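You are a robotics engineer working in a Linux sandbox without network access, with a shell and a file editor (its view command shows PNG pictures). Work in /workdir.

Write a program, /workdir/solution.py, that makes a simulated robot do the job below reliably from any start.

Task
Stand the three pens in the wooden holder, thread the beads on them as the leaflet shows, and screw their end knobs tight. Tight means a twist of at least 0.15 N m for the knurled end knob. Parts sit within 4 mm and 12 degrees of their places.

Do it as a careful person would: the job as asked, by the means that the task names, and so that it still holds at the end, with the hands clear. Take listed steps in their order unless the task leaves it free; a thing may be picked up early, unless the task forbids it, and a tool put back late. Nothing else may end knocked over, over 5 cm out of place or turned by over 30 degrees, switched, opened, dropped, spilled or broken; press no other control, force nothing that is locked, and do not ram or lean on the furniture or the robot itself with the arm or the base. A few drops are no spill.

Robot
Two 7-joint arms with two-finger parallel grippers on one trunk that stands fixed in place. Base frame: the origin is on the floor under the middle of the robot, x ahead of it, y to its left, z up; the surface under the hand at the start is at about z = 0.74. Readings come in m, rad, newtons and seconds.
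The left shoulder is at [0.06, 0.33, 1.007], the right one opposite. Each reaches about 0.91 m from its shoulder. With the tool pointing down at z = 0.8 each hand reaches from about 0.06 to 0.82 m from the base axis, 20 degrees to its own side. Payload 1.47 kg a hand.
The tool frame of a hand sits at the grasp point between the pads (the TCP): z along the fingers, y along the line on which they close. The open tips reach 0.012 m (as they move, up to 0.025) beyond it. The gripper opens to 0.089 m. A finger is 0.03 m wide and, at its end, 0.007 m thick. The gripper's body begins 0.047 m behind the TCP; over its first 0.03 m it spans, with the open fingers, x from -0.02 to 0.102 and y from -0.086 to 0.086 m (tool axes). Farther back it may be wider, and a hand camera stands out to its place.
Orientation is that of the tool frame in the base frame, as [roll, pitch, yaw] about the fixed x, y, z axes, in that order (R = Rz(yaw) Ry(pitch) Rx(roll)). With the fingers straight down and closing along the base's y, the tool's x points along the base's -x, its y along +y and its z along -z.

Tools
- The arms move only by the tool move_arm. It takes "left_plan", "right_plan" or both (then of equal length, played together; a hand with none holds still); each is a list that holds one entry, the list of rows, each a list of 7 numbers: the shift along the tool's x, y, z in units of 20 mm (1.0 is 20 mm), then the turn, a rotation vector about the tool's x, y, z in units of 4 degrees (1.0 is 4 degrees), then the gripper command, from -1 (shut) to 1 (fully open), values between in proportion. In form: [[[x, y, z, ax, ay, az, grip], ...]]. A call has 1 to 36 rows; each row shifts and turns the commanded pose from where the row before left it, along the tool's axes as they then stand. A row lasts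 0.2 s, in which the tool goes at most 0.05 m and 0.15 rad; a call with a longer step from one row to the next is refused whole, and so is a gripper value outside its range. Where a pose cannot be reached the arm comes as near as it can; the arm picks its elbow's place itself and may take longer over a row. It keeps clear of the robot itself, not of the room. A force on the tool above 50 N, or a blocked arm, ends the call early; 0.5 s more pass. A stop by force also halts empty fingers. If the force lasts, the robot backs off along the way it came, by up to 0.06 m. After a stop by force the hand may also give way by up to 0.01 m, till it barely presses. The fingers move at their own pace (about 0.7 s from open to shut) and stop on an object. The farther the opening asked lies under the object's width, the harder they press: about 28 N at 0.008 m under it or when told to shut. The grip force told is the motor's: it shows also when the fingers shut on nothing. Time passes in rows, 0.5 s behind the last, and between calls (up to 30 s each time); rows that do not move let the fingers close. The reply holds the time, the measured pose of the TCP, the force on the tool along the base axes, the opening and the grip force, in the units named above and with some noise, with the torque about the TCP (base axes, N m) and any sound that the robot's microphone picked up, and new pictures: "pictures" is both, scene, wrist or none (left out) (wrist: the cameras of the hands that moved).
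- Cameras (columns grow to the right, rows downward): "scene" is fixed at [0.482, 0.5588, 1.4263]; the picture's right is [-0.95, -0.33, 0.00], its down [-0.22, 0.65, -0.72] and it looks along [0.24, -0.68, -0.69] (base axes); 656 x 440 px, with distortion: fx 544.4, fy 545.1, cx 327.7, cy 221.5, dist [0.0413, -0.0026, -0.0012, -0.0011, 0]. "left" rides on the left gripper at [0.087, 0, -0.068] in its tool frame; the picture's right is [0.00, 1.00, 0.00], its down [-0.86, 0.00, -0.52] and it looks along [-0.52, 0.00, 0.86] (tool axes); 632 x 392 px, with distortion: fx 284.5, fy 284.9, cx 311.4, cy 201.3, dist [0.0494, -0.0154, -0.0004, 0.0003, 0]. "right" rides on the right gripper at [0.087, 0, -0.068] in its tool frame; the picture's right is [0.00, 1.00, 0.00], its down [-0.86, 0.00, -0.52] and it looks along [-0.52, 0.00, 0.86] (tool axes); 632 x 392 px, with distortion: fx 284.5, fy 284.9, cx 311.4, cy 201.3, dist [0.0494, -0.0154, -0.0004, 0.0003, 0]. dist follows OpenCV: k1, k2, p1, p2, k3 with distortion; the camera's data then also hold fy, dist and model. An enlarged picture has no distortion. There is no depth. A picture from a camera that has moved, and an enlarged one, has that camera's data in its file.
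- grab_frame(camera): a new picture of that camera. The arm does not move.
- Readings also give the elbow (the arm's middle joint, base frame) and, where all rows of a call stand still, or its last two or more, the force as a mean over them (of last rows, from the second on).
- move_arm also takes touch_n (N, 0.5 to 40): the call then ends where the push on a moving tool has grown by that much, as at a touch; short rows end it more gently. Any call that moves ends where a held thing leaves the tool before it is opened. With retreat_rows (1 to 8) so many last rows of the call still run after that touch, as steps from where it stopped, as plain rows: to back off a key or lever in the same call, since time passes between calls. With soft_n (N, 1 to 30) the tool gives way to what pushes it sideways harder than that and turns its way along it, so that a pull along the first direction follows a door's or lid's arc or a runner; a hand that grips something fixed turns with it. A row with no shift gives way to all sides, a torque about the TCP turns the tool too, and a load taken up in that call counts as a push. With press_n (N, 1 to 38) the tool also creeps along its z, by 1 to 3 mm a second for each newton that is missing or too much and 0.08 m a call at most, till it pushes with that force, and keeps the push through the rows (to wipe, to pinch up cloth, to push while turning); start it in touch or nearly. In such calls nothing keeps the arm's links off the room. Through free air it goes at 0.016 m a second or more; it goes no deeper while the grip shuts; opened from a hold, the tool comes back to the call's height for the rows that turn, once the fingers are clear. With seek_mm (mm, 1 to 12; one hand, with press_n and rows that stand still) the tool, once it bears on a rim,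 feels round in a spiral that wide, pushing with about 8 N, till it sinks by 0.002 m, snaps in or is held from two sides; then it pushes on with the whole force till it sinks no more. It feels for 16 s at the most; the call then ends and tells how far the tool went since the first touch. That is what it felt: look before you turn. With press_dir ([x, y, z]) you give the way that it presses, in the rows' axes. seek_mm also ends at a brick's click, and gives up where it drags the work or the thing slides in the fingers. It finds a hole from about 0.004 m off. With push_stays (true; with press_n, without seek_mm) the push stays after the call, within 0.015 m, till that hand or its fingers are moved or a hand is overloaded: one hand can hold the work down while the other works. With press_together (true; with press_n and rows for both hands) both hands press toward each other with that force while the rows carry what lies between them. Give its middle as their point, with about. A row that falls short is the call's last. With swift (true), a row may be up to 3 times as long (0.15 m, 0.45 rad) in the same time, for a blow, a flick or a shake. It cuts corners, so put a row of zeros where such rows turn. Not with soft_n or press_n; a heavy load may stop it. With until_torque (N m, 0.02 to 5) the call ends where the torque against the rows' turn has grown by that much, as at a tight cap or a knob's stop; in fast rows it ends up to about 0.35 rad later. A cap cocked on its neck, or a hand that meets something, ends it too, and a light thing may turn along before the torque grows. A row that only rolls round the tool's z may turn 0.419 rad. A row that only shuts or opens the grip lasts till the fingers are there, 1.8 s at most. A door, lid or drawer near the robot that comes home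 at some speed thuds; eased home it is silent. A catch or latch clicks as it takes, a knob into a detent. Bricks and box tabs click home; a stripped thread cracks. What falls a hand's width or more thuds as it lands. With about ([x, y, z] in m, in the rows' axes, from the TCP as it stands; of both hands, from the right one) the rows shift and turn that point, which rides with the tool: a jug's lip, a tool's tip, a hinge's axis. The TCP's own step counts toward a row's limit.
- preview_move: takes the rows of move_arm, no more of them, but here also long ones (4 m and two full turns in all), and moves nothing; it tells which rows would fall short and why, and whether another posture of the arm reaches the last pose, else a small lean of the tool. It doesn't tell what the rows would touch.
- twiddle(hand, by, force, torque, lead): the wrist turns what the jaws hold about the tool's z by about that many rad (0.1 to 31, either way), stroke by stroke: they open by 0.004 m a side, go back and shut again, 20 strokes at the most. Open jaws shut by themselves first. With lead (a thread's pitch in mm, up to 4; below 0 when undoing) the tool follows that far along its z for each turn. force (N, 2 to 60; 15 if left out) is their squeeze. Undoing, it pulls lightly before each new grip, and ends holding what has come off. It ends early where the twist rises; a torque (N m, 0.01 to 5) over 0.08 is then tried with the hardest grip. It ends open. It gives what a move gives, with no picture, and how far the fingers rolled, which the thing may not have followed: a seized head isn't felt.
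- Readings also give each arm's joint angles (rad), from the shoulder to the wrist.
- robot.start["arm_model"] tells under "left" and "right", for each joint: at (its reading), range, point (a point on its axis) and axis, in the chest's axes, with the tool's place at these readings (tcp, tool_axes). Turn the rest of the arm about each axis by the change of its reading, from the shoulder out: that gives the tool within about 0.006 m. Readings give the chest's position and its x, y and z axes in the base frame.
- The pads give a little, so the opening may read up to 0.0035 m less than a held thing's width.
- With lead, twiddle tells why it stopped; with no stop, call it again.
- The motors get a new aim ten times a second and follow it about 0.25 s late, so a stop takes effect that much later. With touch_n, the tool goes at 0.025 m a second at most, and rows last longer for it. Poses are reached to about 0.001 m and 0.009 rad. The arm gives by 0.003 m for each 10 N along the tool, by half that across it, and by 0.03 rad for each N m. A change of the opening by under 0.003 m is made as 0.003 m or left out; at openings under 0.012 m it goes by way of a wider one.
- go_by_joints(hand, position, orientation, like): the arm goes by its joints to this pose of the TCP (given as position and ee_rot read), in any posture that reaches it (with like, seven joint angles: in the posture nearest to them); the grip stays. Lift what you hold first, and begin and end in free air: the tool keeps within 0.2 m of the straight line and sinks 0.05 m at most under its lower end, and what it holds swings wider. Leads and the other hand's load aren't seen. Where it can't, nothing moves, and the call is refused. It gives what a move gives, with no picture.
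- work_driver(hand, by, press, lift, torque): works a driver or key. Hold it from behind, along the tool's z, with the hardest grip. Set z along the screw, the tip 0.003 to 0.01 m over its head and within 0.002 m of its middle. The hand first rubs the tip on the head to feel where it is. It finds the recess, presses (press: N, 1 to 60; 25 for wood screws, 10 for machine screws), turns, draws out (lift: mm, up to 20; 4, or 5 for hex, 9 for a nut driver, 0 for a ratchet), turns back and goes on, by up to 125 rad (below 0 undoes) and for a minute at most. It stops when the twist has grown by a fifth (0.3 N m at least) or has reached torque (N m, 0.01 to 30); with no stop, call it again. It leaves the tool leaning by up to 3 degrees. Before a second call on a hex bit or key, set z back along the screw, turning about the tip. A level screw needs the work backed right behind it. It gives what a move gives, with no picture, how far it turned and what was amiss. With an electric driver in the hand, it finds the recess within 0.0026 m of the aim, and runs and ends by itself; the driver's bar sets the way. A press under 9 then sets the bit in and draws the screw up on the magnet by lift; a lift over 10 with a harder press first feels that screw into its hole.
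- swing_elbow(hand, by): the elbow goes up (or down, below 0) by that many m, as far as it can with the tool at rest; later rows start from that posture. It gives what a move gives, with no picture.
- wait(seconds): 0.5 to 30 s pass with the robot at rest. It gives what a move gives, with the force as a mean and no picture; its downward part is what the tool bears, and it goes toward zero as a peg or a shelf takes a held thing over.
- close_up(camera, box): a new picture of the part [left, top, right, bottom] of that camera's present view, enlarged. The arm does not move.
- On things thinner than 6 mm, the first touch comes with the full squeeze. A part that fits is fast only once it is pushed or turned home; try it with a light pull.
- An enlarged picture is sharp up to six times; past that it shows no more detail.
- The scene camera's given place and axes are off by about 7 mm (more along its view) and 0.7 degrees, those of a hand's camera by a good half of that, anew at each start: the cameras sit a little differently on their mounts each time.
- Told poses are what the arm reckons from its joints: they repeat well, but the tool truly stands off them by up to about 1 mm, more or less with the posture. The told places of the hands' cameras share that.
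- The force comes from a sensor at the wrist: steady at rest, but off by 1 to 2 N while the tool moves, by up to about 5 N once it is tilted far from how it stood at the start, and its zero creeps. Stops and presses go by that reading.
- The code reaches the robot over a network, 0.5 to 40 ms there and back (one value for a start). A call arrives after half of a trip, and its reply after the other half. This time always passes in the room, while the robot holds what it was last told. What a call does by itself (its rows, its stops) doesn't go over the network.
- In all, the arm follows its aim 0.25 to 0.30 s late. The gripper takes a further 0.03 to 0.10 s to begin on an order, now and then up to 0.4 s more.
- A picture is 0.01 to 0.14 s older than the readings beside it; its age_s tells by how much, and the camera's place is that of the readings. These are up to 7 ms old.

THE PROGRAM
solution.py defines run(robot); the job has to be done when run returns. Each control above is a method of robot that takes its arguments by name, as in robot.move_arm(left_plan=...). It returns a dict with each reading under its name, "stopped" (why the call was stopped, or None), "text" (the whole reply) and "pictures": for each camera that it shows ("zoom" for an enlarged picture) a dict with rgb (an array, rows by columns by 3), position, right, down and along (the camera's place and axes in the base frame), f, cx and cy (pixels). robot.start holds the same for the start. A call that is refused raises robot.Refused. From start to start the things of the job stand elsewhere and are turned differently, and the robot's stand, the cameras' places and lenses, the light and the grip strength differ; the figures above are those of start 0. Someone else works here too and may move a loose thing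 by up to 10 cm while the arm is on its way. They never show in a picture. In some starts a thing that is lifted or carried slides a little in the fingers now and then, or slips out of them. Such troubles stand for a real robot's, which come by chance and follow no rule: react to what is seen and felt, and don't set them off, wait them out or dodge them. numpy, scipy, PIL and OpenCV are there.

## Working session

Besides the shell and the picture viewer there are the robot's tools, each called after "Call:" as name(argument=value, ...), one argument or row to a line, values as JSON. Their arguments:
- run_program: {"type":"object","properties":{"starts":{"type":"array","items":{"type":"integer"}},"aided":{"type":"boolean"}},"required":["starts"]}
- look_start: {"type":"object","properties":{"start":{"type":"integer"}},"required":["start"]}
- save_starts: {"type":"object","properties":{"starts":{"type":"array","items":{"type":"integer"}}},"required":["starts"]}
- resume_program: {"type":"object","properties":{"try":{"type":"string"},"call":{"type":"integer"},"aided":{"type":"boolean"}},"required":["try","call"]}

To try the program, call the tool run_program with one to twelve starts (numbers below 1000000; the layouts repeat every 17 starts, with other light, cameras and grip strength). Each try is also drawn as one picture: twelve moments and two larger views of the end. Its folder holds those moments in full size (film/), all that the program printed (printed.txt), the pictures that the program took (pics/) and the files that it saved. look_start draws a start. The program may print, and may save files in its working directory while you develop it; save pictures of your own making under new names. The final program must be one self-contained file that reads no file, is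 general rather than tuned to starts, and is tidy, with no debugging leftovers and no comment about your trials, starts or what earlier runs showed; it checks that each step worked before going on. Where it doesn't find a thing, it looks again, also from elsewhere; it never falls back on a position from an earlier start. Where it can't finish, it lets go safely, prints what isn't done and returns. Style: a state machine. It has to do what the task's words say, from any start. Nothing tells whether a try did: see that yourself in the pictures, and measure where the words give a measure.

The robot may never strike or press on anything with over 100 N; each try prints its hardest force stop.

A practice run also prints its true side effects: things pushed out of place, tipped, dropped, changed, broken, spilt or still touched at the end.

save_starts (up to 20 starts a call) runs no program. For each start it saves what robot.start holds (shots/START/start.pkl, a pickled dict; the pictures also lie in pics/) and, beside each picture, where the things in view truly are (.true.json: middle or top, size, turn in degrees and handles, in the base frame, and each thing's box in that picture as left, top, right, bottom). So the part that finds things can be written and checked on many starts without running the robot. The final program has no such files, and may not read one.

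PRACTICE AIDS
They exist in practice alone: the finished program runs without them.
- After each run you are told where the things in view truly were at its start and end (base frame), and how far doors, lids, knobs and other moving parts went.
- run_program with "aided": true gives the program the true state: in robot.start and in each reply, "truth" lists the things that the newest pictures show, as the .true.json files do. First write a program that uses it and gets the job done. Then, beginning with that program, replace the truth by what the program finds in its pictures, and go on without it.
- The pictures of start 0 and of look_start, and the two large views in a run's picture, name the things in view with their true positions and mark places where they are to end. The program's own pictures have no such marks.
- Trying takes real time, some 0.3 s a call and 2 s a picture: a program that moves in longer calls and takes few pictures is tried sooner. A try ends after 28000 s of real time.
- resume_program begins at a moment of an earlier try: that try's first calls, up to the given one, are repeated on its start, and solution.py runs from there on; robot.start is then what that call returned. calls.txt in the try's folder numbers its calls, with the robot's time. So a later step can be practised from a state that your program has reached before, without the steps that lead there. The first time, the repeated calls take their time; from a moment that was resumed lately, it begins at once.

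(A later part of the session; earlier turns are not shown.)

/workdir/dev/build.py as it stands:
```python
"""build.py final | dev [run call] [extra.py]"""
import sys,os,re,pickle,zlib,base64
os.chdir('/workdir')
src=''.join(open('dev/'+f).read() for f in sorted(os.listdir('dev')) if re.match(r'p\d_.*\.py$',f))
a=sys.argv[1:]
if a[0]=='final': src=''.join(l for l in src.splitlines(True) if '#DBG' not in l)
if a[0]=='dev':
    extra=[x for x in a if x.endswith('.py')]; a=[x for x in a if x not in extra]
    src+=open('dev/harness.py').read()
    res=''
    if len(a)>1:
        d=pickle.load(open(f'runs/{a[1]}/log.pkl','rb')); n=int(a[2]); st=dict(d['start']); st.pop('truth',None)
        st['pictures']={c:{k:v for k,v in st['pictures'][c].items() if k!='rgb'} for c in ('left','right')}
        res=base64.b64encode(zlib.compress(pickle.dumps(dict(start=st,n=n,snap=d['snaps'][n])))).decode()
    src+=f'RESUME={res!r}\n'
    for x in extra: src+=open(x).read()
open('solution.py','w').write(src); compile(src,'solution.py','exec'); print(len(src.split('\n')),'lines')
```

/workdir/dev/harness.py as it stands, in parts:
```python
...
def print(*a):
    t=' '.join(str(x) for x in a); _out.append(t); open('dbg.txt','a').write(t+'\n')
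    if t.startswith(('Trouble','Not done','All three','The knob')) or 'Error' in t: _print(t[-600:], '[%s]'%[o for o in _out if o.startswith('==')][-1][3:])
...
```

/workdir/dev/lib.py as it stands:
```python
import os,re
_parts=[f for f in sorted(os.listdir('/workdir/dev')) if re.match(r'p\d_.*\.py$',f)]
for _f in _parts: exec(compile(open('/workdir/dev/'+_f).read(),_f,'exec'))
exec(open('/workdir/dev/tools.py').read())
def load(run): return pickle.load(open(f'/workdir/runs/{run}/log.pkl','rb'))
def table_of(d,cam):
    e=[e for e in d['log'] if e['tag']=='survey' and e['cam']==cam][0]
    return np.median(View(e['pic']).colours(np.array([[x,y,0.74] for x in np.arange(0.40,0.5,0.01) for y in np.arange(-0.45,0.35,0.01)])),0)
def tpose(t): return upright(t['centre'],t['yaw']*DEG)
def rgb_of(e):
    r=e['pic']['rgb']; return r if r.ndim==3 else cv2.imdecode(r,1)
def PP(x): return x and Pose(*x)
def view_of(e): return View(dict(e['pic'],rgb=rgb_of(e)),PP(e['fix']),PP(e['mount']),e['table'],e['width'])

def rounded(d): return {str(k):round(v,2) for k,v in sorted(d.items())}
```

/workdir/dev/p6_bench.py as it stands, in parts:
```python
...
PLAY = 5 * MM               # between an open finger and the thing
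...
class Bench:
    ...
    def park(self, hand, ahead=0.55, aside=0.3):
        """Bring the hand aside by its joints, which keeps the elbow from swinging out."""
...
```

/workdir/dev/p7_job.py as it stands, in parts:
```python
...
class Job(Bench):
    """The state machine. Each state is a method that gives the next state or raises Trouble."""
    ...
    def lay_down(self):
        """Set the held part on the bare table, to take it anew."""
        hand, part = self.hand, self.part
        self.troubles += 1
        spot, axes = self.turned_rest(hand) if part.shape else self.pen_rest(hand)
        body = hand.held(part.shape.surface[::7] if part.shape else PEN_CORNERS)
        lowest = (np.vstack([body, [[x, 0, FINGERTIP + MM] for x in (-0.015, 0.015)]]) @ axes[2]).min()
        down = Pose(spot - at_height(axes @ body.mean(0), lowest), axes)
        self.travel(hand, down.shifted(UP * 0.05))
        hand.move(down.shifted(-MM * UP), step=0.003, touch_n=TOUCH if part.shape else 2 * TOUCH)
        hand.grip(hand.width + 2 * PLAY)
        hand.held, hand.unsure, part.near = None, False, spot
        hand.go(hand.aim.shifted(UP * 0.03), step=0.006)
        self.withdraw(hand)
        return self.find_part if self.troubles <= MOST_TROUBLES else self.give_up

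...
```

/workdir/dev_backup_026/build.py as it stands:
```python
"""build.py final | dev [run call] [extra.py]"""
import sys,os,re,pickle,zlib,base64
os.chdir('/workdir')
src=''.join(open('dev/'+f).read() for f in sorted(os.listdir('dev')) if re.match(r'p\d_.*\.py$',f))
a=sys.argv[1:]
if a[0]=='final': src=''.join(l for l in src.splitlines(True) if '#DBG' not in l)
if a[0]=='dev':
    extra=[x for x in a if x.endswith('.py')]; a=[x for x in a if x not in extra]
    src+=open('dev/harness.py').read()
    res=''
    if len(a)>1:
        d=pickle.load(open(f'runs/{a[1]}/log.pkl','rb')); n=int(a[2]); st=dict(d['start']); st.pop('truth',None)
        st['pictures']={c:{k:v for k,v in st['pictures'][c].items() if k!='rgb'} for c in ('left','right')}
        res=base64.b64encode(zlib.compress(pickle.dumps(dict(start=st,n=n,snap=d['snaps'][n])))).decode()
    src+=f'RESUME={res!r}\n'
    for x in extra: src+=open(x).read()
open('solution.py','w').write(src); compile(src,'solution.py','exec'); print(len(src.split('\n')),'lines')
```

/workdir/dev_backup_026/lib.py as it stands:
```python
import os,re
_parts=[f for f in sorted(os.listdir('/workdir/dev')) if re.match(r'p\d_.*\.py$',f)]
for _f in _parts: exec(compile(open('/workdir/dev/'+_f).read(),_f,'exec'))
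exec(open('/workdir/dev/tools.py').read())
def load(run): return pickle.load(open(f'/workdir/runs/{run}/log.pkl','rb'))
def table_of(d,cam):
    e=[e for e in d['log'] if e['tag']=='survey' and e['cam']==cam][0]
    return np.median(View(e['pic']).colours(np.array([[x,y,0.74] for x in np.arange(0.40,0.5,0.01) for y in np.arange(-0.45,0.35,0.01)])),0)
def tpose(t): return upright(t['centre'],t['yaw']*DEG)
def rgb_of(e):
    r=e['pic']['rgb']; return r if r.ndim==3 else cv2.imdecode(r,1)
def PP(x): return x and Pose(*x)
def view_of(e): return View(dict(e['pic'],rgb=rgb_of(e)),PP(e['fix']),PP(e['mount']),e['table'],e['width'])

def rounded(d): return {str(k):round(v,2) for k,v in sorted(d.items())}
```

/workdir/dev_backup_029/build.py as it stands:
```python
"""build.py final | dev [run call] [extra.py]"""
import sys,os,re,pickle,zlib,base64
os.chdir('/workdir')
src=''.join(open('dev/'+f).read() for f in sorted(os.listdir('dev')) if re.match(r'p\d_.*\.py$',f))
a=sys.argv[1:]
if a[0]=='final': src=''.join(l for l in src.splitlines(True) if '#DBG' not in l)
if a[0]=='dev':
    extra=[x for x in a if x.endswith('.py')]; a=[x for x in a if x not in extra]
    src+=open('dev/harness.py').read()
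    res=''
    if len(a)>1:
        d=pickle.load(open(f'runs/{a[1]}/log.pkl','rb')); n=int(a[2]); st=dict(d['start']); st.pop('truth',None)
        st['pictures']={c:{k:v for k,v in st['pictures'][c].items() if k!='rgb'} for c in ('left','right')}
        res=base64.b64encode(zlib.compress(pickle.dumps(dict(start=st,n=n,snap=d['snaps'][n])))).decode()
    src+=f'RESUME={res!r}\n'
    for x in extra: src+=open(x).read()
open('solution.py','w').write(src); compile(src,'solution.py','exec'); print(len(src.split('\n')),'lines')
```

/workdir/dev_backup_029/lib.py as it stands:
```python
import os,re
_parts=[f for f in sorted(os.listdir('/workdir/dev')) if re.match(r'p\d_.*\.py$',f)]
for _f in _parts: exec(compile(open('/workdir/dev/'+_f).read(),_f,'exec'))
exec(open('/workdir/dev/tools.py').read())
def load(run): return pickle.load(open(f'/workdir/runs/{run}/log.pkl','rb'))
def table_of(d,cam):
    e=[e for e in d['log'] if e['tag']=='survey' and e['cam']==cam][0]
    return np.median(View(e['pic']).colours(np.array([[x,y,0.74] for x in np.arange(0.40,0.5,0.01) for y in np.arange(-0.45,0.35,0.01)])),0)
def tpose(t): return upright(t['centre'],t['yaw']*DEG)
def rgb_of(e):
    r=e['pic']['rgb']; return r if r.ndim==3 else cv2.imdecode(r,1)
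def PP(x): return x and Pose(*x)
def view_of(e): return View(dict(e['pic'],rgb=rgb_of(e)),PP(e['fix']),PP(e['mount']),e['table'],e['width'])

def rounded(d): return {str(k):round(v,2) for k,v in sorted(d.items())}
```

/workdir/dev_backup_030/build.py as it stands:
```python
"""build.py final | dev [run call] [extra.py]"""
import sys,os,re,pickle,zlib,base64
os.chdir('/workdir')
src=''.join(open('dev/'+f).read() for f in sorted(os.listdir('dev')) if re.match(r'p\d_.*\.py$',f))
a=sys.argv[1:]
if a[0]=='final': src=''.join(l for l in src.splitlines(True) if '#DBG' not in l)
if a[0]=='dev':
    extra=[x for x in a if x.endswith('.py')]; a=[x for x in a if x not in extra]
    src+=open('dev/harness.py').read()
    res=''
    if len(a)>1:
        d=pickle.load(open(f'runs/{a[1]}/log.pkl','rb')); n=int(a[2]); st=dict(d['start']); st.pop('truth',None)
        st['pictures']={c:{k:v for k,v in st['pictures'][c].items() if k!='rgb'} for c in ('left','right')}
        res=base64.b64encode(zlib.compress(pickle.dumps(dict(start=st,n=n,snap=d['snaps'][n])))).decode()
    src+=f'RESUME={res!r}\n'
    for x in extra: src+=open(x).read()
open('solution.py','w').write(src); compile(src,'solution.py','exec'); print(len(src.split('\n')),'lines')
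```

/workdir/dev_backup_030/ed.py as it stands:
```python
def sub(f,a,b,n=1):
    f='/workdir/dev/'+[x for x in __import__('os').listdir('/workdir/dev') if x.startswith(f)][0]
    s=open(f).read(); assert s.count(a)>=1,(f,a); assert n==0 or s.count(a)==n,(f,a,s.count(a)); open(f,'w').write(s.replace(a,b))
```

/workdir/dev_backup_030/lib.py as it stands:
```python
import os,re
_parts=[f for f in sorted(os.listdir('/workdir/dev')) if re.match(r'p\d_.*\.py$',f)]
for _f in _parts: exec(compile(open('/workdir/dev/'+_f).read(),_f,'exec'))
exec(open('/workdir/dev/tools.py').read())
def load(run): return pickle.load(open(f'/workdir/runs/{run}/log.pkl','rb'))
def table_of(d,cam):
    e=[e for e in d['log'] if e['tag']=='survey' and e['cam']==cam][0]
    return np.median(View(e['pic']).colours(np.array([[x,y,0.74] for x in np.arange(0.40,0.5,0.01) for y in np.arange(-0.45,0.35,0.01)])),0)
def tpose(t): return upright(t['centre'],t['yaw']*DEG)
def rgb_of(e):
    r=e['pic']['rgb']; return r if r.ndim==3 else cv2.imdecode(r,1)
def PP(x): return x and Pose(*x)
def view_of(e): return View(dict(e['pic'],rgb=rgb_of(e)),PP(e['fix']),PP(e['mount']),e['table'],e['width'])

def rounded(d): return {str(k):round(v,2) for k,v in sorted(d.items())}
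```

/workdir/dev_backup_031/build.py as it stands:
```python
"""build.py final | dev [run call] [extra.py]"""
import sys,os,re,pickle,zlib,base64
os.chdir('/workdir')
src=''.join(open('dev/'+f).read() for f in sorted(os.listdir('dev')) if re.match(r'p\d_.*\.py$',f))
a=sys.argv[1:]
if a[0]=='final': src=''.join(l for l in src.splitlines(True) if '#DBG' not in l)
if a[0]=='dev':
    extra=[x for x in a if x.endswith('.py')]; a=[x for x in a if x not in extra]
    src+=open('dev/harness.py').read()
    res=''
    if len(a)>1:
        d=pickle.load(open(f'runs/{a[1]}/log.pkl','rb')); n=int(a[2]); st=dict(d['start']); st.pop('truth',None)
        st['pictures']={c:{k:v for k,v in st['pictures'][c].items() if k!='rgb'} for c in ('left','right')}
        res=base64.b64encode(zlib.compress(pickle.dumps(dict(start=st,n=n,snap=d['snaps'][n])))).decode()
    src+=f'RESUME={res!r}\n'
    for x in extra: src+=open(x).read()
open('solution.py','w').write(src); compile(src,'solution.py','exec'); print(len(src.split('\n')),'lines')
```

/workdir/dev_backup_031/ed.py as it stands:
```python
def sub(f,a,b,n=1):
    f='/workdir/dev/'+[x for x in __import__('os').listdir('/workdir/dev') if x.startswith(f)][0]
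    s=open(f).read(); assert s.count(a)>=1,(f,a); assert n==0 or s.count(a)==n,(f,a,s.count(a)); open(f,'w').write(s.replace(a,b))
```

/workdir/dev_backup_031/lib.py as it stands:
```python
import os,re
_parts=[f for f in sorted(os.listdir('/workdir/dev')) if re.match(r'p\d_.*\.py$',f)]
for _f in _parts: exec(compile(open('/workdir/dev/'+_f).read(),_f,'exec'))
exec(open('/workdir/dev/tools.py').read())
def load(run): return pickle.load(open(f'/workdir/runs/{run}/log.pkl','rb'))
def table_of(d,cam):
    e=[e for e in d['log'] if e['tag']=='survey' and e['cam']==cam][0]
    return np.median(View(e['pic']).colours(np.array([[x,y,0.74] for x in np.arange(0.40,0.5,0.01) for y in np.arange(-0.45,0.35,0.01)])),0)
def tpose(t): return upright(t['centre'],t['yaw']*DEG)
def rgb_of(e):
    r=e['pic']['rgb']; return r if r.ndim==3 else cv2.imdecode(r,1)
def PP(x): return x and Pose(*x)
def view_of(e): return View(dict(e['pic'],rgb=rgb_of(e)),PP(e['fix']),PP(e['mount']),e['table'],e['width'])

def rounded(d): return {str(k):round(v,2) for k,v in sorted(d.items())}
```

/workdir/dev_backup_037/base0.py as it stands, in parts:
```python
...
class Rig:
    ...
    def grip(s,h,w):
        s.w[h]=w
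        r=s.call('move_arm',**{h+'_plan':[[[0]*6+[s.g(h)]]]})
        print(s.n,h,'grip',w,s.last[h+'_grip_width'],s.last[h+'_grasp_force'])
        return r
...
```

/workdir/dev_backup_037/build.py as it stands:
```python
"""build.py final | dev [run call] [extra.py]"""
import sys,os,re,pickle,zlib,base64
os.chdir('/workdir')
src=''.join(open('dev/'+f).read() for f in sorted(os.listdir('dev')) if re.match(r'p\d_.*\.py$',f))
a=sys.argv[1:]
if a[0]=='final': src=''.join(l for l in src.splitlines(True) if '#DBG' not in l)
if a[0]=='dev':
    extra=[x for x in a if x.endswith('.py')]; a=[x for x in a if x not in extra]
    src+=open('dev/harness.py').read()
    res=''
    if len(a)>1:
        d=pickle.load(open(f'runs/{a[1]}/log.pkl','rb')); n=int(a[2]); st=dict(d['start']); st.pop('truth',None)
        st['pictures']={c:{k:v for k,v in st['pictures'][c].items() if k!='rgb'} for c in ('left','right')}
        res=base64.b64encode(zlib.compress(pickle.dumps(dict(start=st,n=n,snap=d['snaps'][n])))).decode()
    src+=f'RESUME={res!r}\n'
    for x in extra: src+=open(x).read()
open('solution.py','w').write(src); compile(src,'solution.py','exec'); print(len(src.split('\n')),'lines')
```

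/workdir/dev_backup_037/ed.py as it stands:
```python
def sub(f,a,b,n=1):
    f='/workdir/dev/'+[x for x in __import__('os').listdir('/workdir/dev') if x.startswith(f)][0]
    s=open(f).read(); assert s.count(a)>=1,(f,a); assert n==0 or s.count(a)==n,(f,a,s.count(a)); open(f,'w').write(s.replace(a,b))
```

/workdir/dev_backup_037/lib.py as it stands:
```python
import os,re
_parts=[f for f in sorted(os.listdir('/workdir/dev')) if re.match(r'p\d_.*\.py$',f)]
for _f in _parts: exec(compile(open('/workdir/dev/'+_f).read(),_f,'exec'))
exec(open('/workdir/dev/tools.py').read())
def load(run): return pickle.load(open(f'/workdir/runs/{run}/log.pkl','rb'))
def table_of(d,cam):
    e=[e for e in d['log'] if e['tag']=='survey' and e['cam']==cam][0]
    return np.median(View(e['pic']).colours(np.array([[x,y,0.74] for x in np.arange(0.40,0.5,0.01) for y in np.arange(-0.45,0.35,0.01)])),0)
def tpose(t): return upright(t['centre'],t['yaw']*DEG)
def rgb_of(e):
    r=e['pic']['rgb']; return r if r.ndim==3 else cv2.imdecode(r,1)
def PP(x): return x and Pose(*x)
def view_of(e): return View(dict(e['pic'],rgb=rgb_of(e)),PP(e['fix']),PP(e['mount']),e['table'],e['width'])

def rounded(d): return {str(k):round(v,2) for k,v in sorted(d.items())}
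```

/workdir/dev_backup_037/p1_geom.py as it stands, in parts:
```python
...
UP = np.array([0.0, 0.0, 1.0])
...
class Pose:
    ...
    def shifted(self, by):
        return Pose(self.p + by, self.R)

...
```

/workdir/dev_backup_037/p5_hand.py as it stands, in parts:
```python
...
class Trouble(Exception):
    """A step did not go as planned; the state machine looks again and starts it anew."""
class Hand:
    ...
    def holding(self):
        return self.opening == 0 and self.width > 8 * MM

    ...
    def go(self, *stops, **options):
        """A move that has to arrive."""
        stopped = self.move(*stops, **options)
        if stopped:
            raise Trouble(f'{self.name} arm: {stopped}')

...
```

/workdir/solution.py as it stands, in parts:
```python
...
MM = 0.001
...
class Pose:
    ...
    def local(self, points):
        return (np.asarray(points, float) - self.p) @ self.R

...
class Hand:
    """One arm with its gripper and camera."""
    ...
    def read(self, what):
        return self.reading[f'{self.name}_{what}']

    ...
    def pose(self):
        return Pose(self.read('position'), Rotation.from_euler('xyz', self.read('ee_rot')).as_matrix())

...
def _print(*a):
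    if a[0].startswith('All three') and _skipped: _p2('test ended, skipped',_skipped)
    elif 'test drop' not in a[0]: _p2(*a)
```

View /workdir/v/a.png

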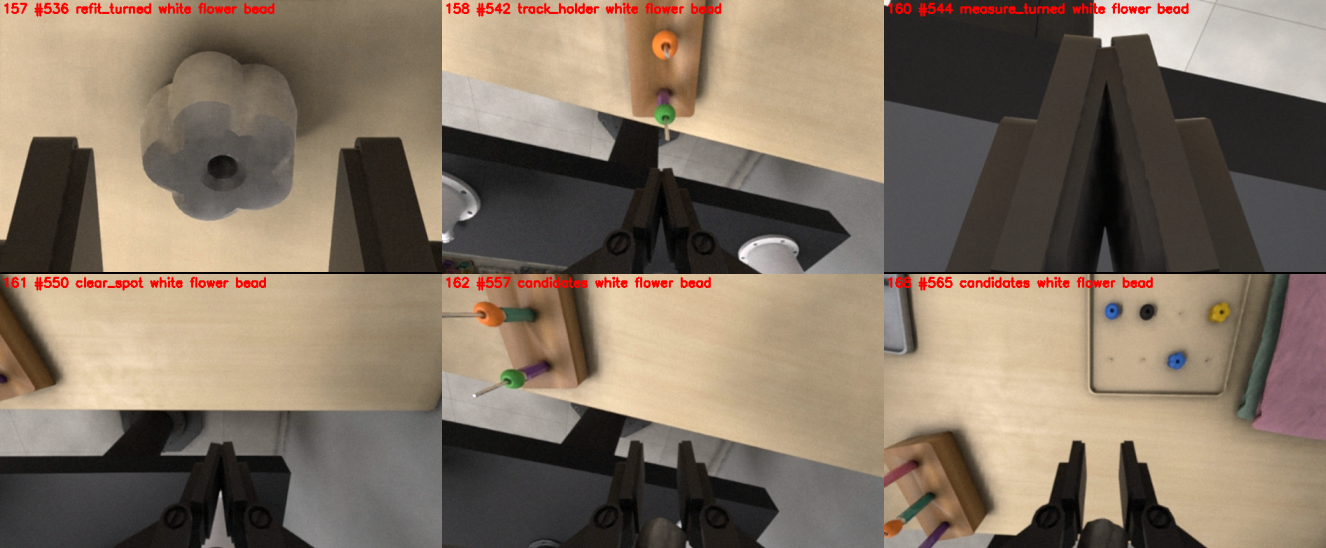

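```bash
cd /workdir; cat > dev/x6.py <<'E'

DEV_TROUBLES=0; DEV_CLOCK=6000
_call=Hand.call
def _traced(self,control,**k):
    r=_call(self,control,**k)
    if self.name=='right':
        g=self.robot.grab_frame(camera='right'); t=[x for x in g.get('truth') or [] if x['name'].startswith('white flower')]
        _print(control,'tcp',self.pose.p,'w',self.width,'f',self.read('grasp_force'),self.read('contact_force'),t and (self.pose.local(t[0]['centre'])/MM,t[0]['tilt']),[l for l in self.reading['text'].split('\n') if 'sound' in l.lower()][:1])
    return r
Hand.call=_traced
E
python dev/build.py dev 038_start12 532 dev/x6.py; sed -i 's/DEV_TROUBLES=0; DEV_CLOCK=6000/DEV_TROUBLES=0; DEV_CLOCK=830/' solution.py
```

```text
2185 lines
```

Call:
resume_program(
  try="038_start12",
  call=532,
  aided=true,
)

```text
start 12: the program ran to its end; ended at 799 s after 1 calls; force stops 0; side effects: none; picture: runs/039_start12/film.png
truly, at the start (base frame, m): wooden pen holder middle [0.779, -0.081, 0.761], turned -130.0 degrees; pink bead pen middle [0.754, 0.135, 0.758], turned -3.0 degrees; white round bead middle [0.709, -0.318, 0.752], turned -86.0 degrees; red flower bead middle [0.642, -0.231, 0.752], turned -86.0 degrees; yellow round bead middle [0.773, -0.359, 0.752], turned -86.0 degrees; teal bead pen middle [0.751, 0.079, 0.758], turned -3.0 degrees; orange round bead middle [0.653, -0.368, 0.752], turned -86.0 degrees; white flower bead middle [0.765, -0.268, 0.752], turned -86.0 degrees; blue round bead middle [0.702, -0.226, 0.752], turned -86.0 degrees; purple bead pen middle [0.757, 0.191, 0.758], turned -3.0 degrees; green round bead middle [0.646, -0.276, 0.752], turned -86.0 degrees; yellow flower bead middle [0.713, -0.364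, 0.752], turned -86.0 degrees; pink round bead middle [0.762, -0.221, 0.752], turned -86.0 degrees; knurled end knob middle [0.655, 0.196, 0.752], turned 87.0 degrees; knurled end knob middle [0.652, 0.14, 0.752], turned 87.0 degrees; knurled end knob middle [0.649, 0.084, 0.752], turned 87.0 degrees
truly, at the end (base frame, m): wooden pen holder middle [0.415, 0.02, 0.761], turned -164.0 degrees; pink bead pen middle [0.47, 0.036, 0.816], turned -44.0 degrees; white round bead middle [0.47, 0.036, 0.84], turned 97.0 degrees; red flower bead middle [0.47, 0.037, 0.856], turned 107.0 degrees; yellow round bead middle [0.772, -0.358, 0.752], turned -85.0 degrees; teal bead pen middle [0.416, 0.02, 0.816], turned -105.0 degrees; orange round bead middle [0.416, 0.02, 0.84], turned 121.0 degrees; white flower bead middle [0.411, -0.271, 0.748], turned 106.0 degrees; blue round bead middle [0.702, -0.225, 0.752], turned -85.0 degrees; purple bead pen middle [0.362, 0.004, 0.816], turned -44.0 degrees; green round bead middle [0.362, 0.004, 0.84], turned -10.0 degrees; yellow flower bead middle [0.713, -0.364, 0.752], turned -85.0 degrees; pink round bead middle [0.762, -0.221, 0.752], turned -85.0 degrees; knurled end knob middle [0.655, 0.196, 0.752], turned 87.0 degrees; knurled end knob middle [0.652, 0.14, 0.752], turned 87.0 degrees; knurled end knob middle [0.649, 0.084, 0.752], turned 87.0 degrees
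                ~~~~~~~~~~~~~~~~~^^^^^^^^^^^^
  File "solution.py", line 1391, in turned_grasp
    return self.best_grasp(hand, part, [(0.0, *way) for way in ways] + [(1.8, *way) for way in anyhow])
           ~~~~~~~~~~~~~~~^^^^^^^^^^^^^^^^^^^^^^^^^^^^^^^^^^^^^^^^^^^^^^^^^^^^^^^^^^^^^^^^^^^^^^^^^^^^^
  File "solution.py", line 1397, in best_grasp
    plan = Plan(part.view, pose.p[2], pose.p - 0.04, pose.p + 0.04, 0.5 * MM)
  File "solution.py", line 230, in __init__
    self.uv = view.project(self.points)
              ^^^^^^^^^^^^
AttributeError: 'NoneType' object has no attribute 'project'
 [533 pick_turned white flower bead t=799]
```

```bash
cd /workdir; python dev/build.py dev 038_start12 529 dev/x6.py; sed -i 's/DEV_TROUBLES=0; DEV_CLOCK=6000/DEV_TROUBLES=0; DEV_CLOCK=830/' solution.py
```

```text
2185 lines
```

Call:
resume_program(
  try="038_start12",
  call=529,
  aided=true,
)

```text
start 12: the program ran to its end; ended at 814 s after 24 calls; force stops 0; side effects: beading white flower is still touched; picture: runs/040_start12/film.png
truly, at the start (base frame, m): wooden pen holder middle [0.779, -0.081, 0.761], turned -130.0 degrees; pink bead pen middle [0.754, 0.135, 0.758], turned -3.0 degrees; white round bead middle [0.709, -0.318, 0.752], turned -86.0 degrees; red flower bead middle [0.642, -0.231, 0.752], turned -86.0 degrees; yellow round bead middle [0.773, -0.359, 0.752], turned -86.0 degrees; teal bead pen middle [0.751, 0.079, 0.758], turned -3.0 degrees; orange round bead middle [0.653, -0.368, 0.752], turned -86.0 degrees; white flower bead middle [0.765, -0.268, 0.752], turned -86.0 degrees; blue round bead middle [0.702, -0.226, 0.752], turned -86.0 degrees; purple bead pen middle [0.757, 0.191, 0.758], turned -3.0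 degrees; green round bead middle [0.646, -0.276, 0.752], turned -86.0 degrees; yellow flower bead middle [0.713, -0.364, 0.752], turned -86.0 degrees; pink round bead middle [0.762, -0.221, 0.752], turned -86.0 degrees; knurled end knob middle [0.655, 0.196, 0.752], turned 87.0 degrees; knurled end knob middle [0.652, 0.14, 0.752], turned 87.0 degrees; knurled end knob middle [0.649, 0.084, 0.752], turned 87.0 degrees
truly, at the end (base frame, m): wooden pen holder middle [0.415, 0.02, 0.761], turned -164.0 degrees; pink bead pen middle [0.47, 0.036, 0.816], turned -44.0 degrees; white round bead middle [0.47, 0.036, 0.84], turned 97.0 degrees; red flower bead middle [0.47, 0.037, 0.856], turned 107.0 degrees; yellow round bead middle [0.772, -0.358, 0.752], turned -85.0 degrees; teal bead pen middle [0.416, 0.02, 0.816], turned -105.0 degrees; orange round bead middle [0.416, 0.02, 0.84], turned 121.0 degrees; white flower bead middle [0.346, 0.004, 0.975], turned 76.0 degrees; blue round bead middle [0.702, -0.225, 0.752], turned -85.0 degrees; purple bead pen middle [0.362, 0.004, 0.816], turned -44.0 degrees; green round bead middle [0.362, 0.004, 0.84], turned -10.0 degrees; yellow flower bead middle [0.713, -0.364, 0.752], turned -85.0 degrees; pink round bead middle [0.762, -0.221, 0.752], turned -85.0 degrees; knurled end knob middle [0.655, 0.196, 0.752], turned 87.0 degrees; knurled end knob middle [0.652, 0.14, 0.752], turned 87.0 degrees; knurled end knob middle [0.649, 0.084, 0.752], turned 87.0 degrees
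move_arm tcp [ 0.378 -0.134  0.96 ] w 0.0198 f 0.0 [-0.5, 0.1, 1.6] (array([-24.707, 140.741, 209.995]), 0) []
move_arm tcp [ 0.352 -0.288  0.936] w 0.0301 f 0.0 [-0.5, 0.4, 1.3] (array([ 61.161,  -0.108, 188.523]), 0) []
move_arm tcp [ 0.412 -0.272  0.79 ] w 0.0301 f 0.0 [-0.5, 0.4, 1.6] (array([-0.856, -0.963, 42.498]), 0) []
move_arm tcp [ 0.412 -0.271  0.784] w 0.0301 f 0.0 [-0.3, 0.2, 1.3] (array([-1.021, -0.699, 35.598]), 0) []
move_arm tcp [ 0.412 -0.271  0.767] w 0.0301 f 0.1 [0.0, 0.0, 1.5] (array([-0.794, -0.638, 18.598]), 0) []
move_arm tcp [ 0.412 -0.271  0.767] w 0.0221 f 27.8 [-0.3, 0.2, 1.8] (array([ 0.168, -0.365, 18.7  ]), 0) []
move_arm tcp [ 0.412 -0.271  0.804] w 0.0048 f 25.4 [-0.7, 0.2, 1.3] (array([ -0.283,  -0.522, -34.499]), 37) []
move_arm tcp [0.346 0.003 0.94 ] w 0.0048 f 25.2 [-0.6, 0.1, 1.1] (array([ -0.203,  -1.032, -35.098]), 37) []
Trouble: the white flower bead has slid in the fingers. [548 thread_bead white flower bead t=810]
dev stop at recover white flower bead
```

```bash
cd /workdir; cat >> dev/x6.py <<'E'
_rise=Hand.rise
def _steps(self,z):
    if self.held and self.aim.p[2]<0.78:
        for k in range(12): self.go(self.aim.shifted(UP*0.004),settle=0)
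        raise Trouble('end')
    _rise(self,z)
Hand.rise=_steps
E
python dev/build.py dev 038_start12 529 dev/x6.py; cat dev/slides.py; python dev/slides.py 2>&1 | tail -40 | cut -c1-220
```

```text
2192 lines
import re,glob,sys,numpy as np
for f in sorted(glob.glob('runs/%s_*/dbg.txt'%(sys.argv[1] if len(sys.argv)>1 else '0[23]*'))):
    out=[];n=0;st=''
    for l in open(f):
        if l.startswith('=='): st=l.split()[1]
        v=[np.array(x.split(),float) for x in re.findall(r'\[([-0-9. e]+)\]',l)]
        if l.startswith('   held [') and len(v)>=3:
            n+=1; d=np.linalg.norm(v[0]-v[1]); t=np.degrees(np.arccos(min(1,abs(v[2][2]))))
            if d>2.0 or t>4: out.append('%s:%.1fmm/%.0f'%(st,d,t))
        if l.startswith('   held pen') and len(v)>=2:
            if np.linalg.norm(v[0])>2.5 or abs(v[1][1])>1.5: out.append('%s:pen %.1fmm/%.0f'%(st,np.linalg.norm(v[0]),v[1][1]))
    if n: print(f[5:-8],n,' '.join(out[:12]))
022_start0 20 
022_start4 20 
027_start11 22 
027_start4 24 119:pen 2.2mm/-2
027_start8 24 
030_start17 24 
030_start18 24 
030_start19 26 155:1.6mm/23 155:0.3mm/42
030_start20 24 
030_start22 24 64:pen 3.2mm/1 254:2.5mm/0
030_start24 24 
030_start26 24 
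030_start27 22 184:0.8mm/10 328:2.2mm/0
030_start29 24 
030_start31 24 107:pen 2.5mm/-2 242:2.3mm/0 314:2.2mm/11 314:0.1mm/9
031_start25 24 141:pen 12.3mm/-3 157:pen 12.7mm/-0
031_start27 24 237:3.0mm/0 261:2.6mm/0 358:1.9mm/19
031_start32 24 
031_start33 24 184:2.2mm/12 184:0.5mm/12 492:1.5mm/7 492:0.2mm/7
031_start40 24 
031_start46 24 97:pen 2.5mm/-2 130:pen 2.7mm/-2
034_start21 16 
035_start28 8 197:pen 7.7mm/-1 197:pen 3.1mm/-3 212:pen 5.2mm/-3
036_start28 13 352:1.8mm/10 743:0.8mm/33
038_start12 19 540:5.3mm/11
```

Call:
resume_program(
  try="038_start12",
  call=529,
  aided=true,
)

```text
start 12: the program ran to its end; ended at 819 s after 41 calls; force stops 0; side effects: beading white flower is still touched; picture: runs/041_start12/film.png
truly, at the start (base frame, m): wooden pen holder middle [0.779, -0.081, 0.761], turned -130.0 degrees; pink bead pen middle [0.754, 0.135, 0.758], turned -3.0 degrees; white round bead middle [0.709, -0.318, 0.752], turned -86.0 degrees; red flower bead middle [0.642, -0.231, 0.752], turned -86.0 degrees; yellow round bead middle [0.773, -0.359, 0.752], turned -86.0 degrees; teal bead pen middle [0.751, 0.079, 0.758], turned -3.0 degrees; orange round bead middle [0.653, -0.368, 0.752], turned -86.0 degrees; white flower bead middle [0.765, -0.268, 0.752], turned -86.0 degrees; blue round bead middle [0.702, -0.226, 0.752], turned -86.0 degrees; purple bead pen middle [0.757, 0.191, 0.758], turned -3.0 degrees; green round bead middle [0.646, -0.276, 0.752], turned -86.0 degrees; yellow flower bead middle [0.713, -0.364, 0.752], turned -86.0 degrees; pink round bead middle [0.762, -0.221, 0.752], turned -86.0 degrees; knurled end knob middle [0.655, 0.196, 0.752], turned 87.0 degrees; knurled end knob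 middle [0.652, 0.14, 0.752], turned 87.0 degrees; knurled end knob middle [0.649, 0.084, 0.752], turned 87.0 degrees
truly, at the end (base frame, m): wooden pen holder middle [0.415, 0.02, 0.761], turned -164.0 degrees; pink bead pen middle [0.47, 0.036, 0.816], turned -44.0 degrees; red flower bead middle [0.47, 0.037, 0.856], turned 107.0 degrees; yellow round bead middle [0.772, -0.358, 0.752], turned -85.0 degrees; teal bead pen middle [0.416, 0.02, 0.816], turned -105.0 degrees; orange round bead middle [0.416, 0.02, 0.84], turned 121.0 degrees; white flower bead middle [0.412, -0.271, 0.796], turned 106.0 degrees; blue round bead middle [0.702, -0.225, 0.752], turned -85.0 degrees; purple bead pen middle [0.362, 0.004, 0.816], turned -44.0 degrees; yellow flower bead middle [0.713, -0.364, 0.752], turned -85.0 degrees; pink round bead middle [0.762, -0.221, 0.752], turned -85.0 degrees; knurled end knob middle [0.655, 0.196, 0.752], turned 87.0 degrees; knurled end knob middle [0.652, 0.14, 0.752], turned 87.0 degrees; knurled end knob middle [0.649, 0.084, 0.752], turned 87.0 degrees; blue flower bead middle [0.649, -0.322, 0.752], turned -85.0 degrees; purple pyjama t-shirt middle [0.693, 0.411, 0.77], its own corners (two of the hem, then the upper outer ends) [[0.786, 0.35, 0.746], [0.629, 0.324, 0.746], [0.671, 0.353, 0.759], [0.768, 0.443, 0.745]], the middle of its top edge [0.617, 0.43, 0.745], 22% lying open
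move_arm tcp [ 0.377 -0.134  0.96 ] w 0.0198 f 0.0 [-0.4, 0.3, 1.3] (array([-23.758, 141.127, 210.187]), 0) []
move_arm tcp [ 0.352 -0.287  0.936] w 0.0301 f 0.0 [-0.6, 0.3, 1.2] (array([ 60.609,   0.207, 188.706]), 0) []
move_arm tcp [ 0.412 -0.271  0.79 ] w 0.0301 f 0.0 [-0.6, 0.4, 1.3] (array([-1.53 , -0.715, 42.094]), 0) []
move_arm tcp [ 0.412 -0.271  0.783] w 0.0301 f 0.0 [-0.4, 0.4, 1.5] (array([-0.842, -0.109, 35.297]), 0) []
move_arm tcp [ 0.412 -0.271  0.766] w 0.0301 f 0.1 [-0.4, 0.1, 1.2] (array([-0.651, -0.171, 18.397]), 0) []
move_arm tcp [ 0.412 -0.271  0.766] w 0.0221 f 27.8 [-0.5, 0.1, 1.7] (array([-0.624, -0.267, 18.498]), 0) []
move_arm tcp [ 0.412 -0.271  0.771] w 0.0221 f 27.9 [-0.5, 0.2, 1.2] (array([-0.555, -0.144, 18.598]), 0) []
move_arm tcp [ 0.412 -0.271  0.775] w 0.0221 f 27.7 [-0.4, 0.0, 0.8] (array([-0.259, -0.158, 18.699]), 0) []
move_arm tcp [ 0.412 -0.271  0.779] w 0.0221 f 27.7 [-0.4, 0.2, 1.0] (array([-0.049, -0.104, 19.   ]), 0) []
move_arm tcp [ 0.412 -0.271  0.782] w 0.0221 f 27.9 [-0.4, 0.0, 1.1] (array([-0.214,  0.062, 18.199]), 0) []
move_arm tcp [ 0.412 -0.271  0.786] w 0.0221 f 28.0 [-0.1, 0.6, 1.4] (array([-0.596, -0.363, 18.198]), 0) []
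move_arm tcp [ 0.412 -0.271  0.791] w 0.0221 f 28.1 [-0.6, 0.6, 1.2] (array([ 0.222, -0.022, 18.801]), 0) []
move_arm tcp [ 0.412 -0.271  0.794] w 0.0221 f 28.2 [-0.5, 0.2, 1.1] (array([-0.377, -0.405, 18.398]), 0) []
move_arm tcp [ 0.412 -0.271  0.799] w 0.0221 f 28.3 [-0.2, 0.3, 1.2] (array([-0.644, -0.267, 18.697]), 0) []
move_arm tcp [ 0.412 -0.271  0.803] w 0.0221 f 27.7 [-0.6, 0.6, 1.2] (array([-0.406, -0.309, 18.798]), 0) []
move_arm tcp [ 0.412 -0.271  0.806] w 0.0221 f 28.0 [-0.6, 0.3, 1.0] (array([-0.037, -0.2  , 18.3  ]), 0) []
move_arm tcp [ 0.412 -0.271  0.81 ] w 0.0221 f 27.7 [-0.6, 0.1, 1.2] (array([-0.134, -0.227, 18.499]), 0) []
move_arm tcp [ 0.412 -0.271  0.814] w 0.0221 f 28.0 [-0.7, 0.6, 1.0] (array([-0.046, -0.104, 18.3  ]), 0) []
Trouble: end. [534 pick_turned white flower bead t=798]
dev stop at recover white flower bead
```

```bash
cd /workdir; python - <<'E'
s=open('dev/x6.py').read()
s=s.replace("for k in range(12): self.go(self.aim.shifted(UP*0.004),settle=0)\n","for k in range(5): self.go(self.aim.shifted(UP*0.02),step=0.004,settle=0)\n        for k in range(8): self.go(self.aim.shifted([0.06*(-1)**k,0,0]),step=0.02,settle=0)\n")
open('dev/x6.py','w').write(s)
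E
python dev/build.py dev 038_start12 529 dev/x6.py
```

```text
2193 lines
```

Call:
resume_program(
  try="038_start12",
  call=529,
  aided=true,
)

```text
start 12: the program ran to its end; ended at 828 s after 43 calls; force stops 0; side effects: beading white flower is still touched; picture: runs/042_start12/film.png
truly, at the start (base frame, m): wooden pen holder middle [0.779, -0.081, 0.761], turned -130.0 degrees; pink bead pen middle [0.754, 0.135, 0.758], turned -3.0 degrees; white round bead middle [0.709, -0.318, 0.752], turned -86.0 degrees; red flower bead middle [0.642, -0.231, 0.752], turned -86.0 degrees; yellow round bead middle [0.773, -0.359, 0.752], turned -86.0 degrees; teal bead pen middle [0.751, 0.079, 0.758], turned -3.0 degrees; orange round bead middle [0.653, -0.368, 0.752], turned -86.0 degrees; white flower bead middle [0.765, -0.268, 0.752], turned -86.0 degrees; blue round bead middle [0.702, -0.226, 0.752], turned -86.0 degrees; purple bead pen middle [0.757, 0.191, 0.758], turned -3.0 degrees; green round bead middle [0.646, -0.276, 0.752], turned -86.0 degrees; yellow flower bead middle [0.713, -0.364, 0.752], turned -86.0 degrees; pink round bead middle [0.762, -0.221, 0.752], turned -86.0 degrees; knurled end knob middle [0.655, 0.196, 0.752], turned 87.0 degrees; knurled end knob middle [0.652, 0.14, 0.752], turned 87.0 degrees; knurled end knob middle [0.649, 0.084, 0.752], turned 87.0 degrees
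truly, at the end (base frame, m): wooden pen holder middle [0.415, 0.02, 0.761], turned -164.0 degrees; pink bead pen middle [0.47, 0.036, 0.816], turned -44.0 degrees; red flower bead middle [0.47, 0.037, 0.856], turned 107.0 degrees; yellow round bead middle [0.772, -0.358, 0.752], turned -85.0 degrees; teal bead pen middle [0.416, 0.02, 0.816], turned -105.0 degrees; orange round bead middle [0.416, 0.02, 0.84], turned 121.0 degrees; white flower bead middle [0.411, -0.271, 0.847], turned 106.0 degrees; blue round bead middle [0.702, -0.225, 0.752], turned -85.0 degrees; purple bead pen middle [0.362, 0.004, 0.816], turned -44.0 degrees; yellow flower bead middle [0.713, -0.364, 0.752], turned -85.0 degrees; pink round bead middle [0.762, -0.221, 0.752], turned -85.0 degrees; knurled end knob middle [0.655, 0.196, 0.752], turned 87.0 degrees; knurled end knob middle [0.652, 0.14, 0.752], turned 87.0 degrees; knurled end knob middle [0.649, 0.084, 0.752], turned 87.0 degrees; blue flower bead middle [0.649, -0.322, 0.752], turned -85.0 degrees; purple pyjama t-shirt middle [0.693, 0.411, 0.77], its own corners (two of the hem, then the upper outer ends) [[0.786, 0.35, 0.746], [0.629, 0.324, 0.746], [0.671, 0.353, 0.759], [0.768, 0.443, 0.745]], the middle of its top edge [0.617, 0.43, 0.745], 22% lying open
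move_arm tcp [ 0.378 -0.134  0.96 ] w 0.0198 f 0.0 [-0.5, 0.1, 1.6] (array([-24.707, 140.741, 209.995]), 0) []
move_arm tcp [ 0.352 -0.288  0.936] w 0.0301 f 0.0 [-0.3, 0.5, 1.4] (array([ 61.62 ,   0.418, 188.3  ]), 0) []
move_arm tcp [ 0.412 -0.271  0.79 ] w 0.0301 f 0.0 [-0.6, 0.3, 1.8] (array([-1.127, -0.272, 42.401]), 0) []
move_arm tcp [ 0.412 -0.271  0.784] w 0.0301 f 0.0 [-0.5, 0.3, 1.8] (array([-1.209, -0.007, 35.8  ]), 0) []
move_arm tcp [ 0.413 -0.272  0.767] w 0.0301 f 0.1 [-0.2, 0.3, 1.5] (array([-1.293, -1.236, 18.605]), 0) []
move_arm tcp [ 0.413 -0.272  0.767] w 0.0221 f 27.8 [-0.4, 0.3, 1.6] (array([-0.604, -0.001, 18.7  ]), 0) []
move_arm tcp [ 0.412 -0.271  0.786] w 0.0221 f 27.9 [-0.4, 0.2, 1.0] (array([-1.319, -0.414, 18.002]), 0) []
move_arm tcp [ 0.412 -0.271  0.806] w 0.0221 f 27.7 [-0.1, 0.4, 1.5] (array([-1.319, -0.414, 18.202]), 0) []
move_arm tcp [ 0.412 -0.271  0.827] w 0.0221 f 27.7 [-0.5, 0.3, 1.1] (array([-0.935, -0.303, 18.601]), 0) []
move_arm tcp [ 0.413 -0.271  0.846] w 0.0221 f 27.9 [-0.3, 0.1, 1.0] (array([-0.92 ,  0.012, 18.3  ]), 0) []
move_arm tcp [ 0.412 -0.271  0.866] w 0.0221 f 28.0 [-0.6, 0.3, 1.4] (array([-1.031, -0.331, 18.401]), 0) []
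move_arm tcp [ 0.472 -0.271  0.866] w 0.0221 f 28.3 [-0.7, 0.3, 1.2] (array([-1.322, -0.794, 18.791]), 1) []
move_arm tcp [ 0.412 -0.271  0.865] w 0.0221 f 27.8 [-0.5, 0.3, 1.4] (array([-0.716, -0.724, 18.394]), 1) []
move_arm tcp [ 0.472 -0.271  0.865] w 0.0221 f 27.3 [-0.8, 0.3, 1.0] (array([-1.155, -0.641, 18.393]), 1) []
move_arm tcp [ 0.412 -0.271  0.866] w 0.0221 f 28.0 [-0.5, 0.1, 1.0] (array([-1.032, -0.714, 18.693]), 1) []
move_arm tcp [ 0.473 -0.271  0.866] w 0.0221 f 27.9 [-0.3, 0.4, 1.2] (array([-0.648, -0.602, 18.595]), 1) []
move_arm tcp [ 0.412 -0.272  0.866] w 0.0221 f 27.6 [-0.5, 0.2, 1.5] (array([-0.917, -0.878, 18.59 ]), 1) []
move_arm tcp [ 0.472 -0.271  0.865] w 0.0221 f 28.0 [-1.1, -0.1, 1.3] (array([-1.444, -0.722, 18.391]), 1) []
move_arm tcp [ 0.412 -0.272  0.865] w 0.0221 f 27.8 [-0.4, 0.5, 1.7] (array([-0.689, -0.82 , 18.393]), 1) []
Trouble: end. [534 pick_turned white flower bead t=799]
dev stop at recover white flower bead
```

```bash
cd /workdir; python - <<'E'
s=open('dev/x6.py').read()
i=s.index("        for k in range(5)"); j=s.index("        raise Trouble('end')")
s=s[:i]+"""        low=self.aim
        for z in (0.012,0.024,0.039,0.039,0.039,0.06):
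            self.go(low.shifted(UP*z),step=0.012)
            if self.width<0.015: break
            self.go(low,step=0.004); self.grip(0.032); self.grip(0)
"""+s[j:]
s=s.replace("if self.name=='right':","if self.name=='right' and self.held:")
open('dev/x6.py','w').write(s)
E
python dev/build.py dev 038_start12 529 dev/x6.py
```

```text
2196 lines
```

Call:
resume_program(
  try="038_start12",
  call=529,
  aided=true,
)

```text
start 12: the program ran to its end; ended at 847 s after 59 calls; force stops 0; side effects: beading white flower is still touched; picture: runs/043_start12/film.png
truly, at the start (base frame, m): wooden pen holder middle [0.779, -0.081, 0.761], turned -130.0 degrees; pink bead pen middle [0.754, 0.135, 0.758], turned -3.0 degrees; white round bead middle [0.709, -0.318, 0.752], turned -86.0 degrees; red flower bead middle [0.642, -0.231, 0.752], turned -86.0 degrees; yellow round bead middle [0.773, -0.359, 0.752], turned -86.0 degrees; teal bead pen middle [0.751, 0.079, 0.758], turned -3.0 degrees; orange round bead middle [0.653, -0.368, 0.752], turned -86.0 degrees; white flower bead middle [0.765, -0.268, 0.752], turned -86.0 degrees; blue round bead middle [0.702, -0.226, 0.752], turned -86.0 degrees; purple bead pen middle [0.757, 0.191, 0.758], turned -3.0 degrees; green round bead middle [0.646, -0.276, 0.752], turned -86.0 degrees; yellow flower bead middle [0.713, -0.364, 0.752], turned -86.0 degrees; pink round bead middle [0.762, -0.221, 0.752], turned -86.0 degrees; knurled end knob middle [0.655, 0.196, 0.752], turned 87.0 degrees; knurled end knob middle [0.652, 0.14, 0.752], turned 87.0 degrees; knurled end knob middle [0.649, 0.084, 0.752], turned 87.0 degrees
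truly, at the end (base frame, m): wooden pen holder middle [0.415, 0.02, 0.761], turned -164.0 degrees; pink bead pen middle [0.47, 0.036, 0.816], turned -44.0 degrees; red flower bead middle [0.47, 0.037, 0.856], turned 107.0 degrees; yellow round bead middle [0.772, -0.358, 0.752], turned -85.0 degrees; teal bead pen middle [0.416, 0.02, 0.816], turned -105.0 degrees; orange round bead middle [0.416, 0.02, 0.84], turned 121.0 degrees; white flower bead middle [0.411, -0.271, 0.748], turned 105.0 degrees; blue round bead middle [0.702, -0.225, 0.752], turned -85.0 degrees; purple bead pen middle [0.362, 0.004, 0.816], turned -44.0 degrees; yellow flower bead middle [0.713, -0.364, 0.752], turned -85.0 degrees; pink round bead middle [0.762, -0.221, 0.752], turned -85.0 degrees; knurled end knob middle [0.655, 0.196, 0.752], turned 87.0 degrees; knurled end knob middle [0.652, 0.14, 0.752], turned 87.0 degrees; knurled end knob middle [0.649, 0.084, 0.752], turned 87.0 degrees; blue flower bead middle [0.649, -0.322, 0.752], turned -85.0 degrees; purple pyjama t-shirt middle [0.693, 0.411, 0.77], its own corners (two of the hem, then the upper outer ends) [[0.786, 0.35, 0.746], [0.629, 0.324, 0.746], [0.671, 0.353, 0.759], [0.768, 0.443, 0.745]], the middle of its top edge [0.617, 0.43, 0.745], 22% lying open
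12, 18.699]), 0) []
move_arm tcp [ 0.413 -0.272  0.767] w 0.032 f 0.0 [-0.4, 0.2, 1.2] (array([-0.726,  0.221, 18.698]), 0) []
move_arm tcp [ 0.413 -0.272  0.767] w 0.0221 f 27.9 [-0.4, 0.2, 1.4] (array([-0.726,  0.221, 18.698]), 0) []
move_arm tcp [ 0.412 -0.272  0.79 ] w 0.0221 f 27.8 [-0.5, 0.4, 1.4] (array([-1.34 , -0.17 , 18.497]), 0) []
move_arm tcp [ 0.412 -0.272  0.767] w 0.0221 f 27.7 [-0.7, 0.3, 1.2] (array([-0.745,  0.181, 18.802]), 0) []
move_arm tcp [ 0.412 -0.272  0.767] w 0.032 f 0.1 [-0.5, 0.1, 1.4] (array([-0.745,  0.181, 18.802]), 0) []
move_arm tcp [ 0.412 -0.272  0.767] w 0.0221 f 27.9 [-0.6, 0.2, 1.6] (array([-0.745,  0.181, 18.802]), 0) []
move_arm tcp [ 0.412 -0.272  0.806] w 0.0221 f 28.5 [-0.2, 0.4, 1.0] (array([-0.718,  0.085, 18.602]), 0) []
move_arm tcp [ 0.412 -0.272  0.767] w 0.0221 f 27.6 [-0.5, 0.4, 1.6] (array([-0.347, -0.849, 18.7  ]), 0) []
move_arm tcp [ 0.412 -0.272  0.767] w 0.032 f 0.0 [-0.7, 0.1, 1.6] (array([-0.347, -0.849, 18.7  ]), 0) []
move_arm tcp [ 0.412 -0.272  0.767] w 0.0221 f 28.6 [-0.4, 0.2, 1.8] (array([-0.347, -0.849, 18.7  ]), 0) []
move_arm tcp [ 0.412 -0.272  0.806] w 0.0221 f 27.8 [-0.5, 0.4, 1.1] (array([-1.047, -0.218, 19.102]), 0) []
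move_arm tcp [ 0.412 -0.272  0.767] w 0.0221 f 28.1 [-0.3, 0.2, 1.4] (array([-0.758, -0.863, 18.901]), 0) []
move_arm tcp [ 0.412 -0.272  0.767] w 0.032 f 0.1 [-0.5, 0.2, 1.5] (array([-0.662, -0.836, 18.901]), 0) []
move_arm tcp [ 0.412 -0.272  0.767] w 0.0221 f 28.0 [-0.2, 0.2, 1.7] (array([-0.662, -0.836, 18.901]), 0) []
move_arm tcp [ 0.412 -0.272  0.807] w 0.0221 f 27.7 [-0.5, 0.2, 1.2] (array([-0.883, -0.795, 18.601]), 0) []
move_arm tcp [ 0.411 -0.272  0.768] w 0.0221 f 28.1 [-0.5, 0.4, 1.4] (array([-0.259, -0.726, 18.7  ]), 0) []
move_arm tcp [ 0.411 -0.272  0.768] w 0.032 f 0.1 [-0.6, 0.3, 1.2] (array([-0.534,  0.25 , 19.802]), 0) []
move_arm tcp [ 0.411 -0.272  0.768] w 0.0224 f 28.2 [-0.4, 0.2, 1.5] (array([-0.25 , -0.709, 19.801]), 0) []
move_arm tcp [ 0.411 -0.272  0.827] w 0.0224 f 28.1 [-0.3, 0.2, 1.1] (array([-0.533,  0.25 , 19.902]), 0) []
move_arm tcp [ 0.412 -0.272  0.768] w 0.0224 f 28.0 [-0.3, 0.2, 1.7] (array([-0.71 , -0.732, 19.696]), 0) []
move_arm tcp [ 0.412 -0.272  0.768] w 0.032 f 0.0 [-0.4, 0.2, 1.3] (array([-0.518, -0.677, 19.697]), 0) []
move_arm tcp [ 0.412 -0.272  0.768] w 0.0224 f 27.8 [-0.4, 0.4, 1.5] (array([-0.614, -0.705, 19.697]), 0) []
Trouble: end. [533 pick_turned white flower bead t=798]
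dev stop at recover white flower bead
```

```bash
cd /workdir; python - <<'E'
exec(open('dev/lib.py').read())
import glob
ws=[]
for r in ('038_start12','036_start28','035_start28','034_start21'):
    d=load(r); ws+=[(round(e['width'],4)) for e in d['log'] if e['width']<0.0115]
print(sorted(set(ws)))
E
grep -rhoE "grip_width[\"']?: ?0\.00[0-9]*" runs/00*/printed.txt 2>/dev/null | sort | uniq -c | head; grep -n "holding" dev/p*.py
```

```text
[0.0102, 0.0109]
dev/p5_hand.py:54:    def holding(self):
dev/p5_hand.py:142:        if self.holding:
dev/p6_bench.py:385:        if fit.share < 0.55 or not hand.holding:
dev/p6_bench.py:397:        if fit.match < 0.4 or not hand.holding:
dev/p7_job.py:366:        if not touched and hand.holding:
dev/p7_job.py:380:        if not (0.5 * MM < depth < 5 * MM and hand.holding and self.off_the_beads(hand, part) < 3 * MM):
dev/p7_job.py:452:        """Turn the knob home with the fingertips holding the top bead down, then try its twist."""
dev/p7_job.py:515:            if hand.held and hand.holding:
dev/p7_job.py:531:                if hand.held and hand.holding:
```

```bash
cd /workdir; python - <<'E'
exec(open('dev/ed.py').read())
sub('p5',"return self.opening == 0 and self.width > 8 * MM","return self.opening == 0 and self.width > 2.5 * MM")
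sub('p7','''        hand.grip(hand.width + 2 * PLAY)
        hand.held, hand.unsure, part.near = None, False, spot''','''        # A part that has slid may be wedged behind the pads, and comes out only if they open wide.
        hand.grip(max(hand.width, 0.028 * hand.unsure) + 2 * PLAY)
        hand.held, hand.unsure, part.near = None, False, spot''')
s=open('dev/x6.py').read()
s=s[:s.index('_rise=Hand.rise')].replace("DEV_TROUBLES=0; DEV_CLOCK=6000","DEV_TROUBLES=5; DEV_CLOCK=900").replace("if self.name=='right' and self.held:","if self.name=='right':").replace("_print(control,","print(control,")
s+='''
_np=Job.next_part
def _next(self):
    if self.part.done:
        self.park(self.right)
        for k in range(4): self.right.grip(0); _print('shut',self.right.width); self.right.grip(0.03)
        return self.finish
    return _np(self)
Job.next_part=_next
'''
open('dev/x6.py','w').write(s)
E
python dev/build.py dev 038_start12 529 dev/x6.py
```

```text
2195 lines
```

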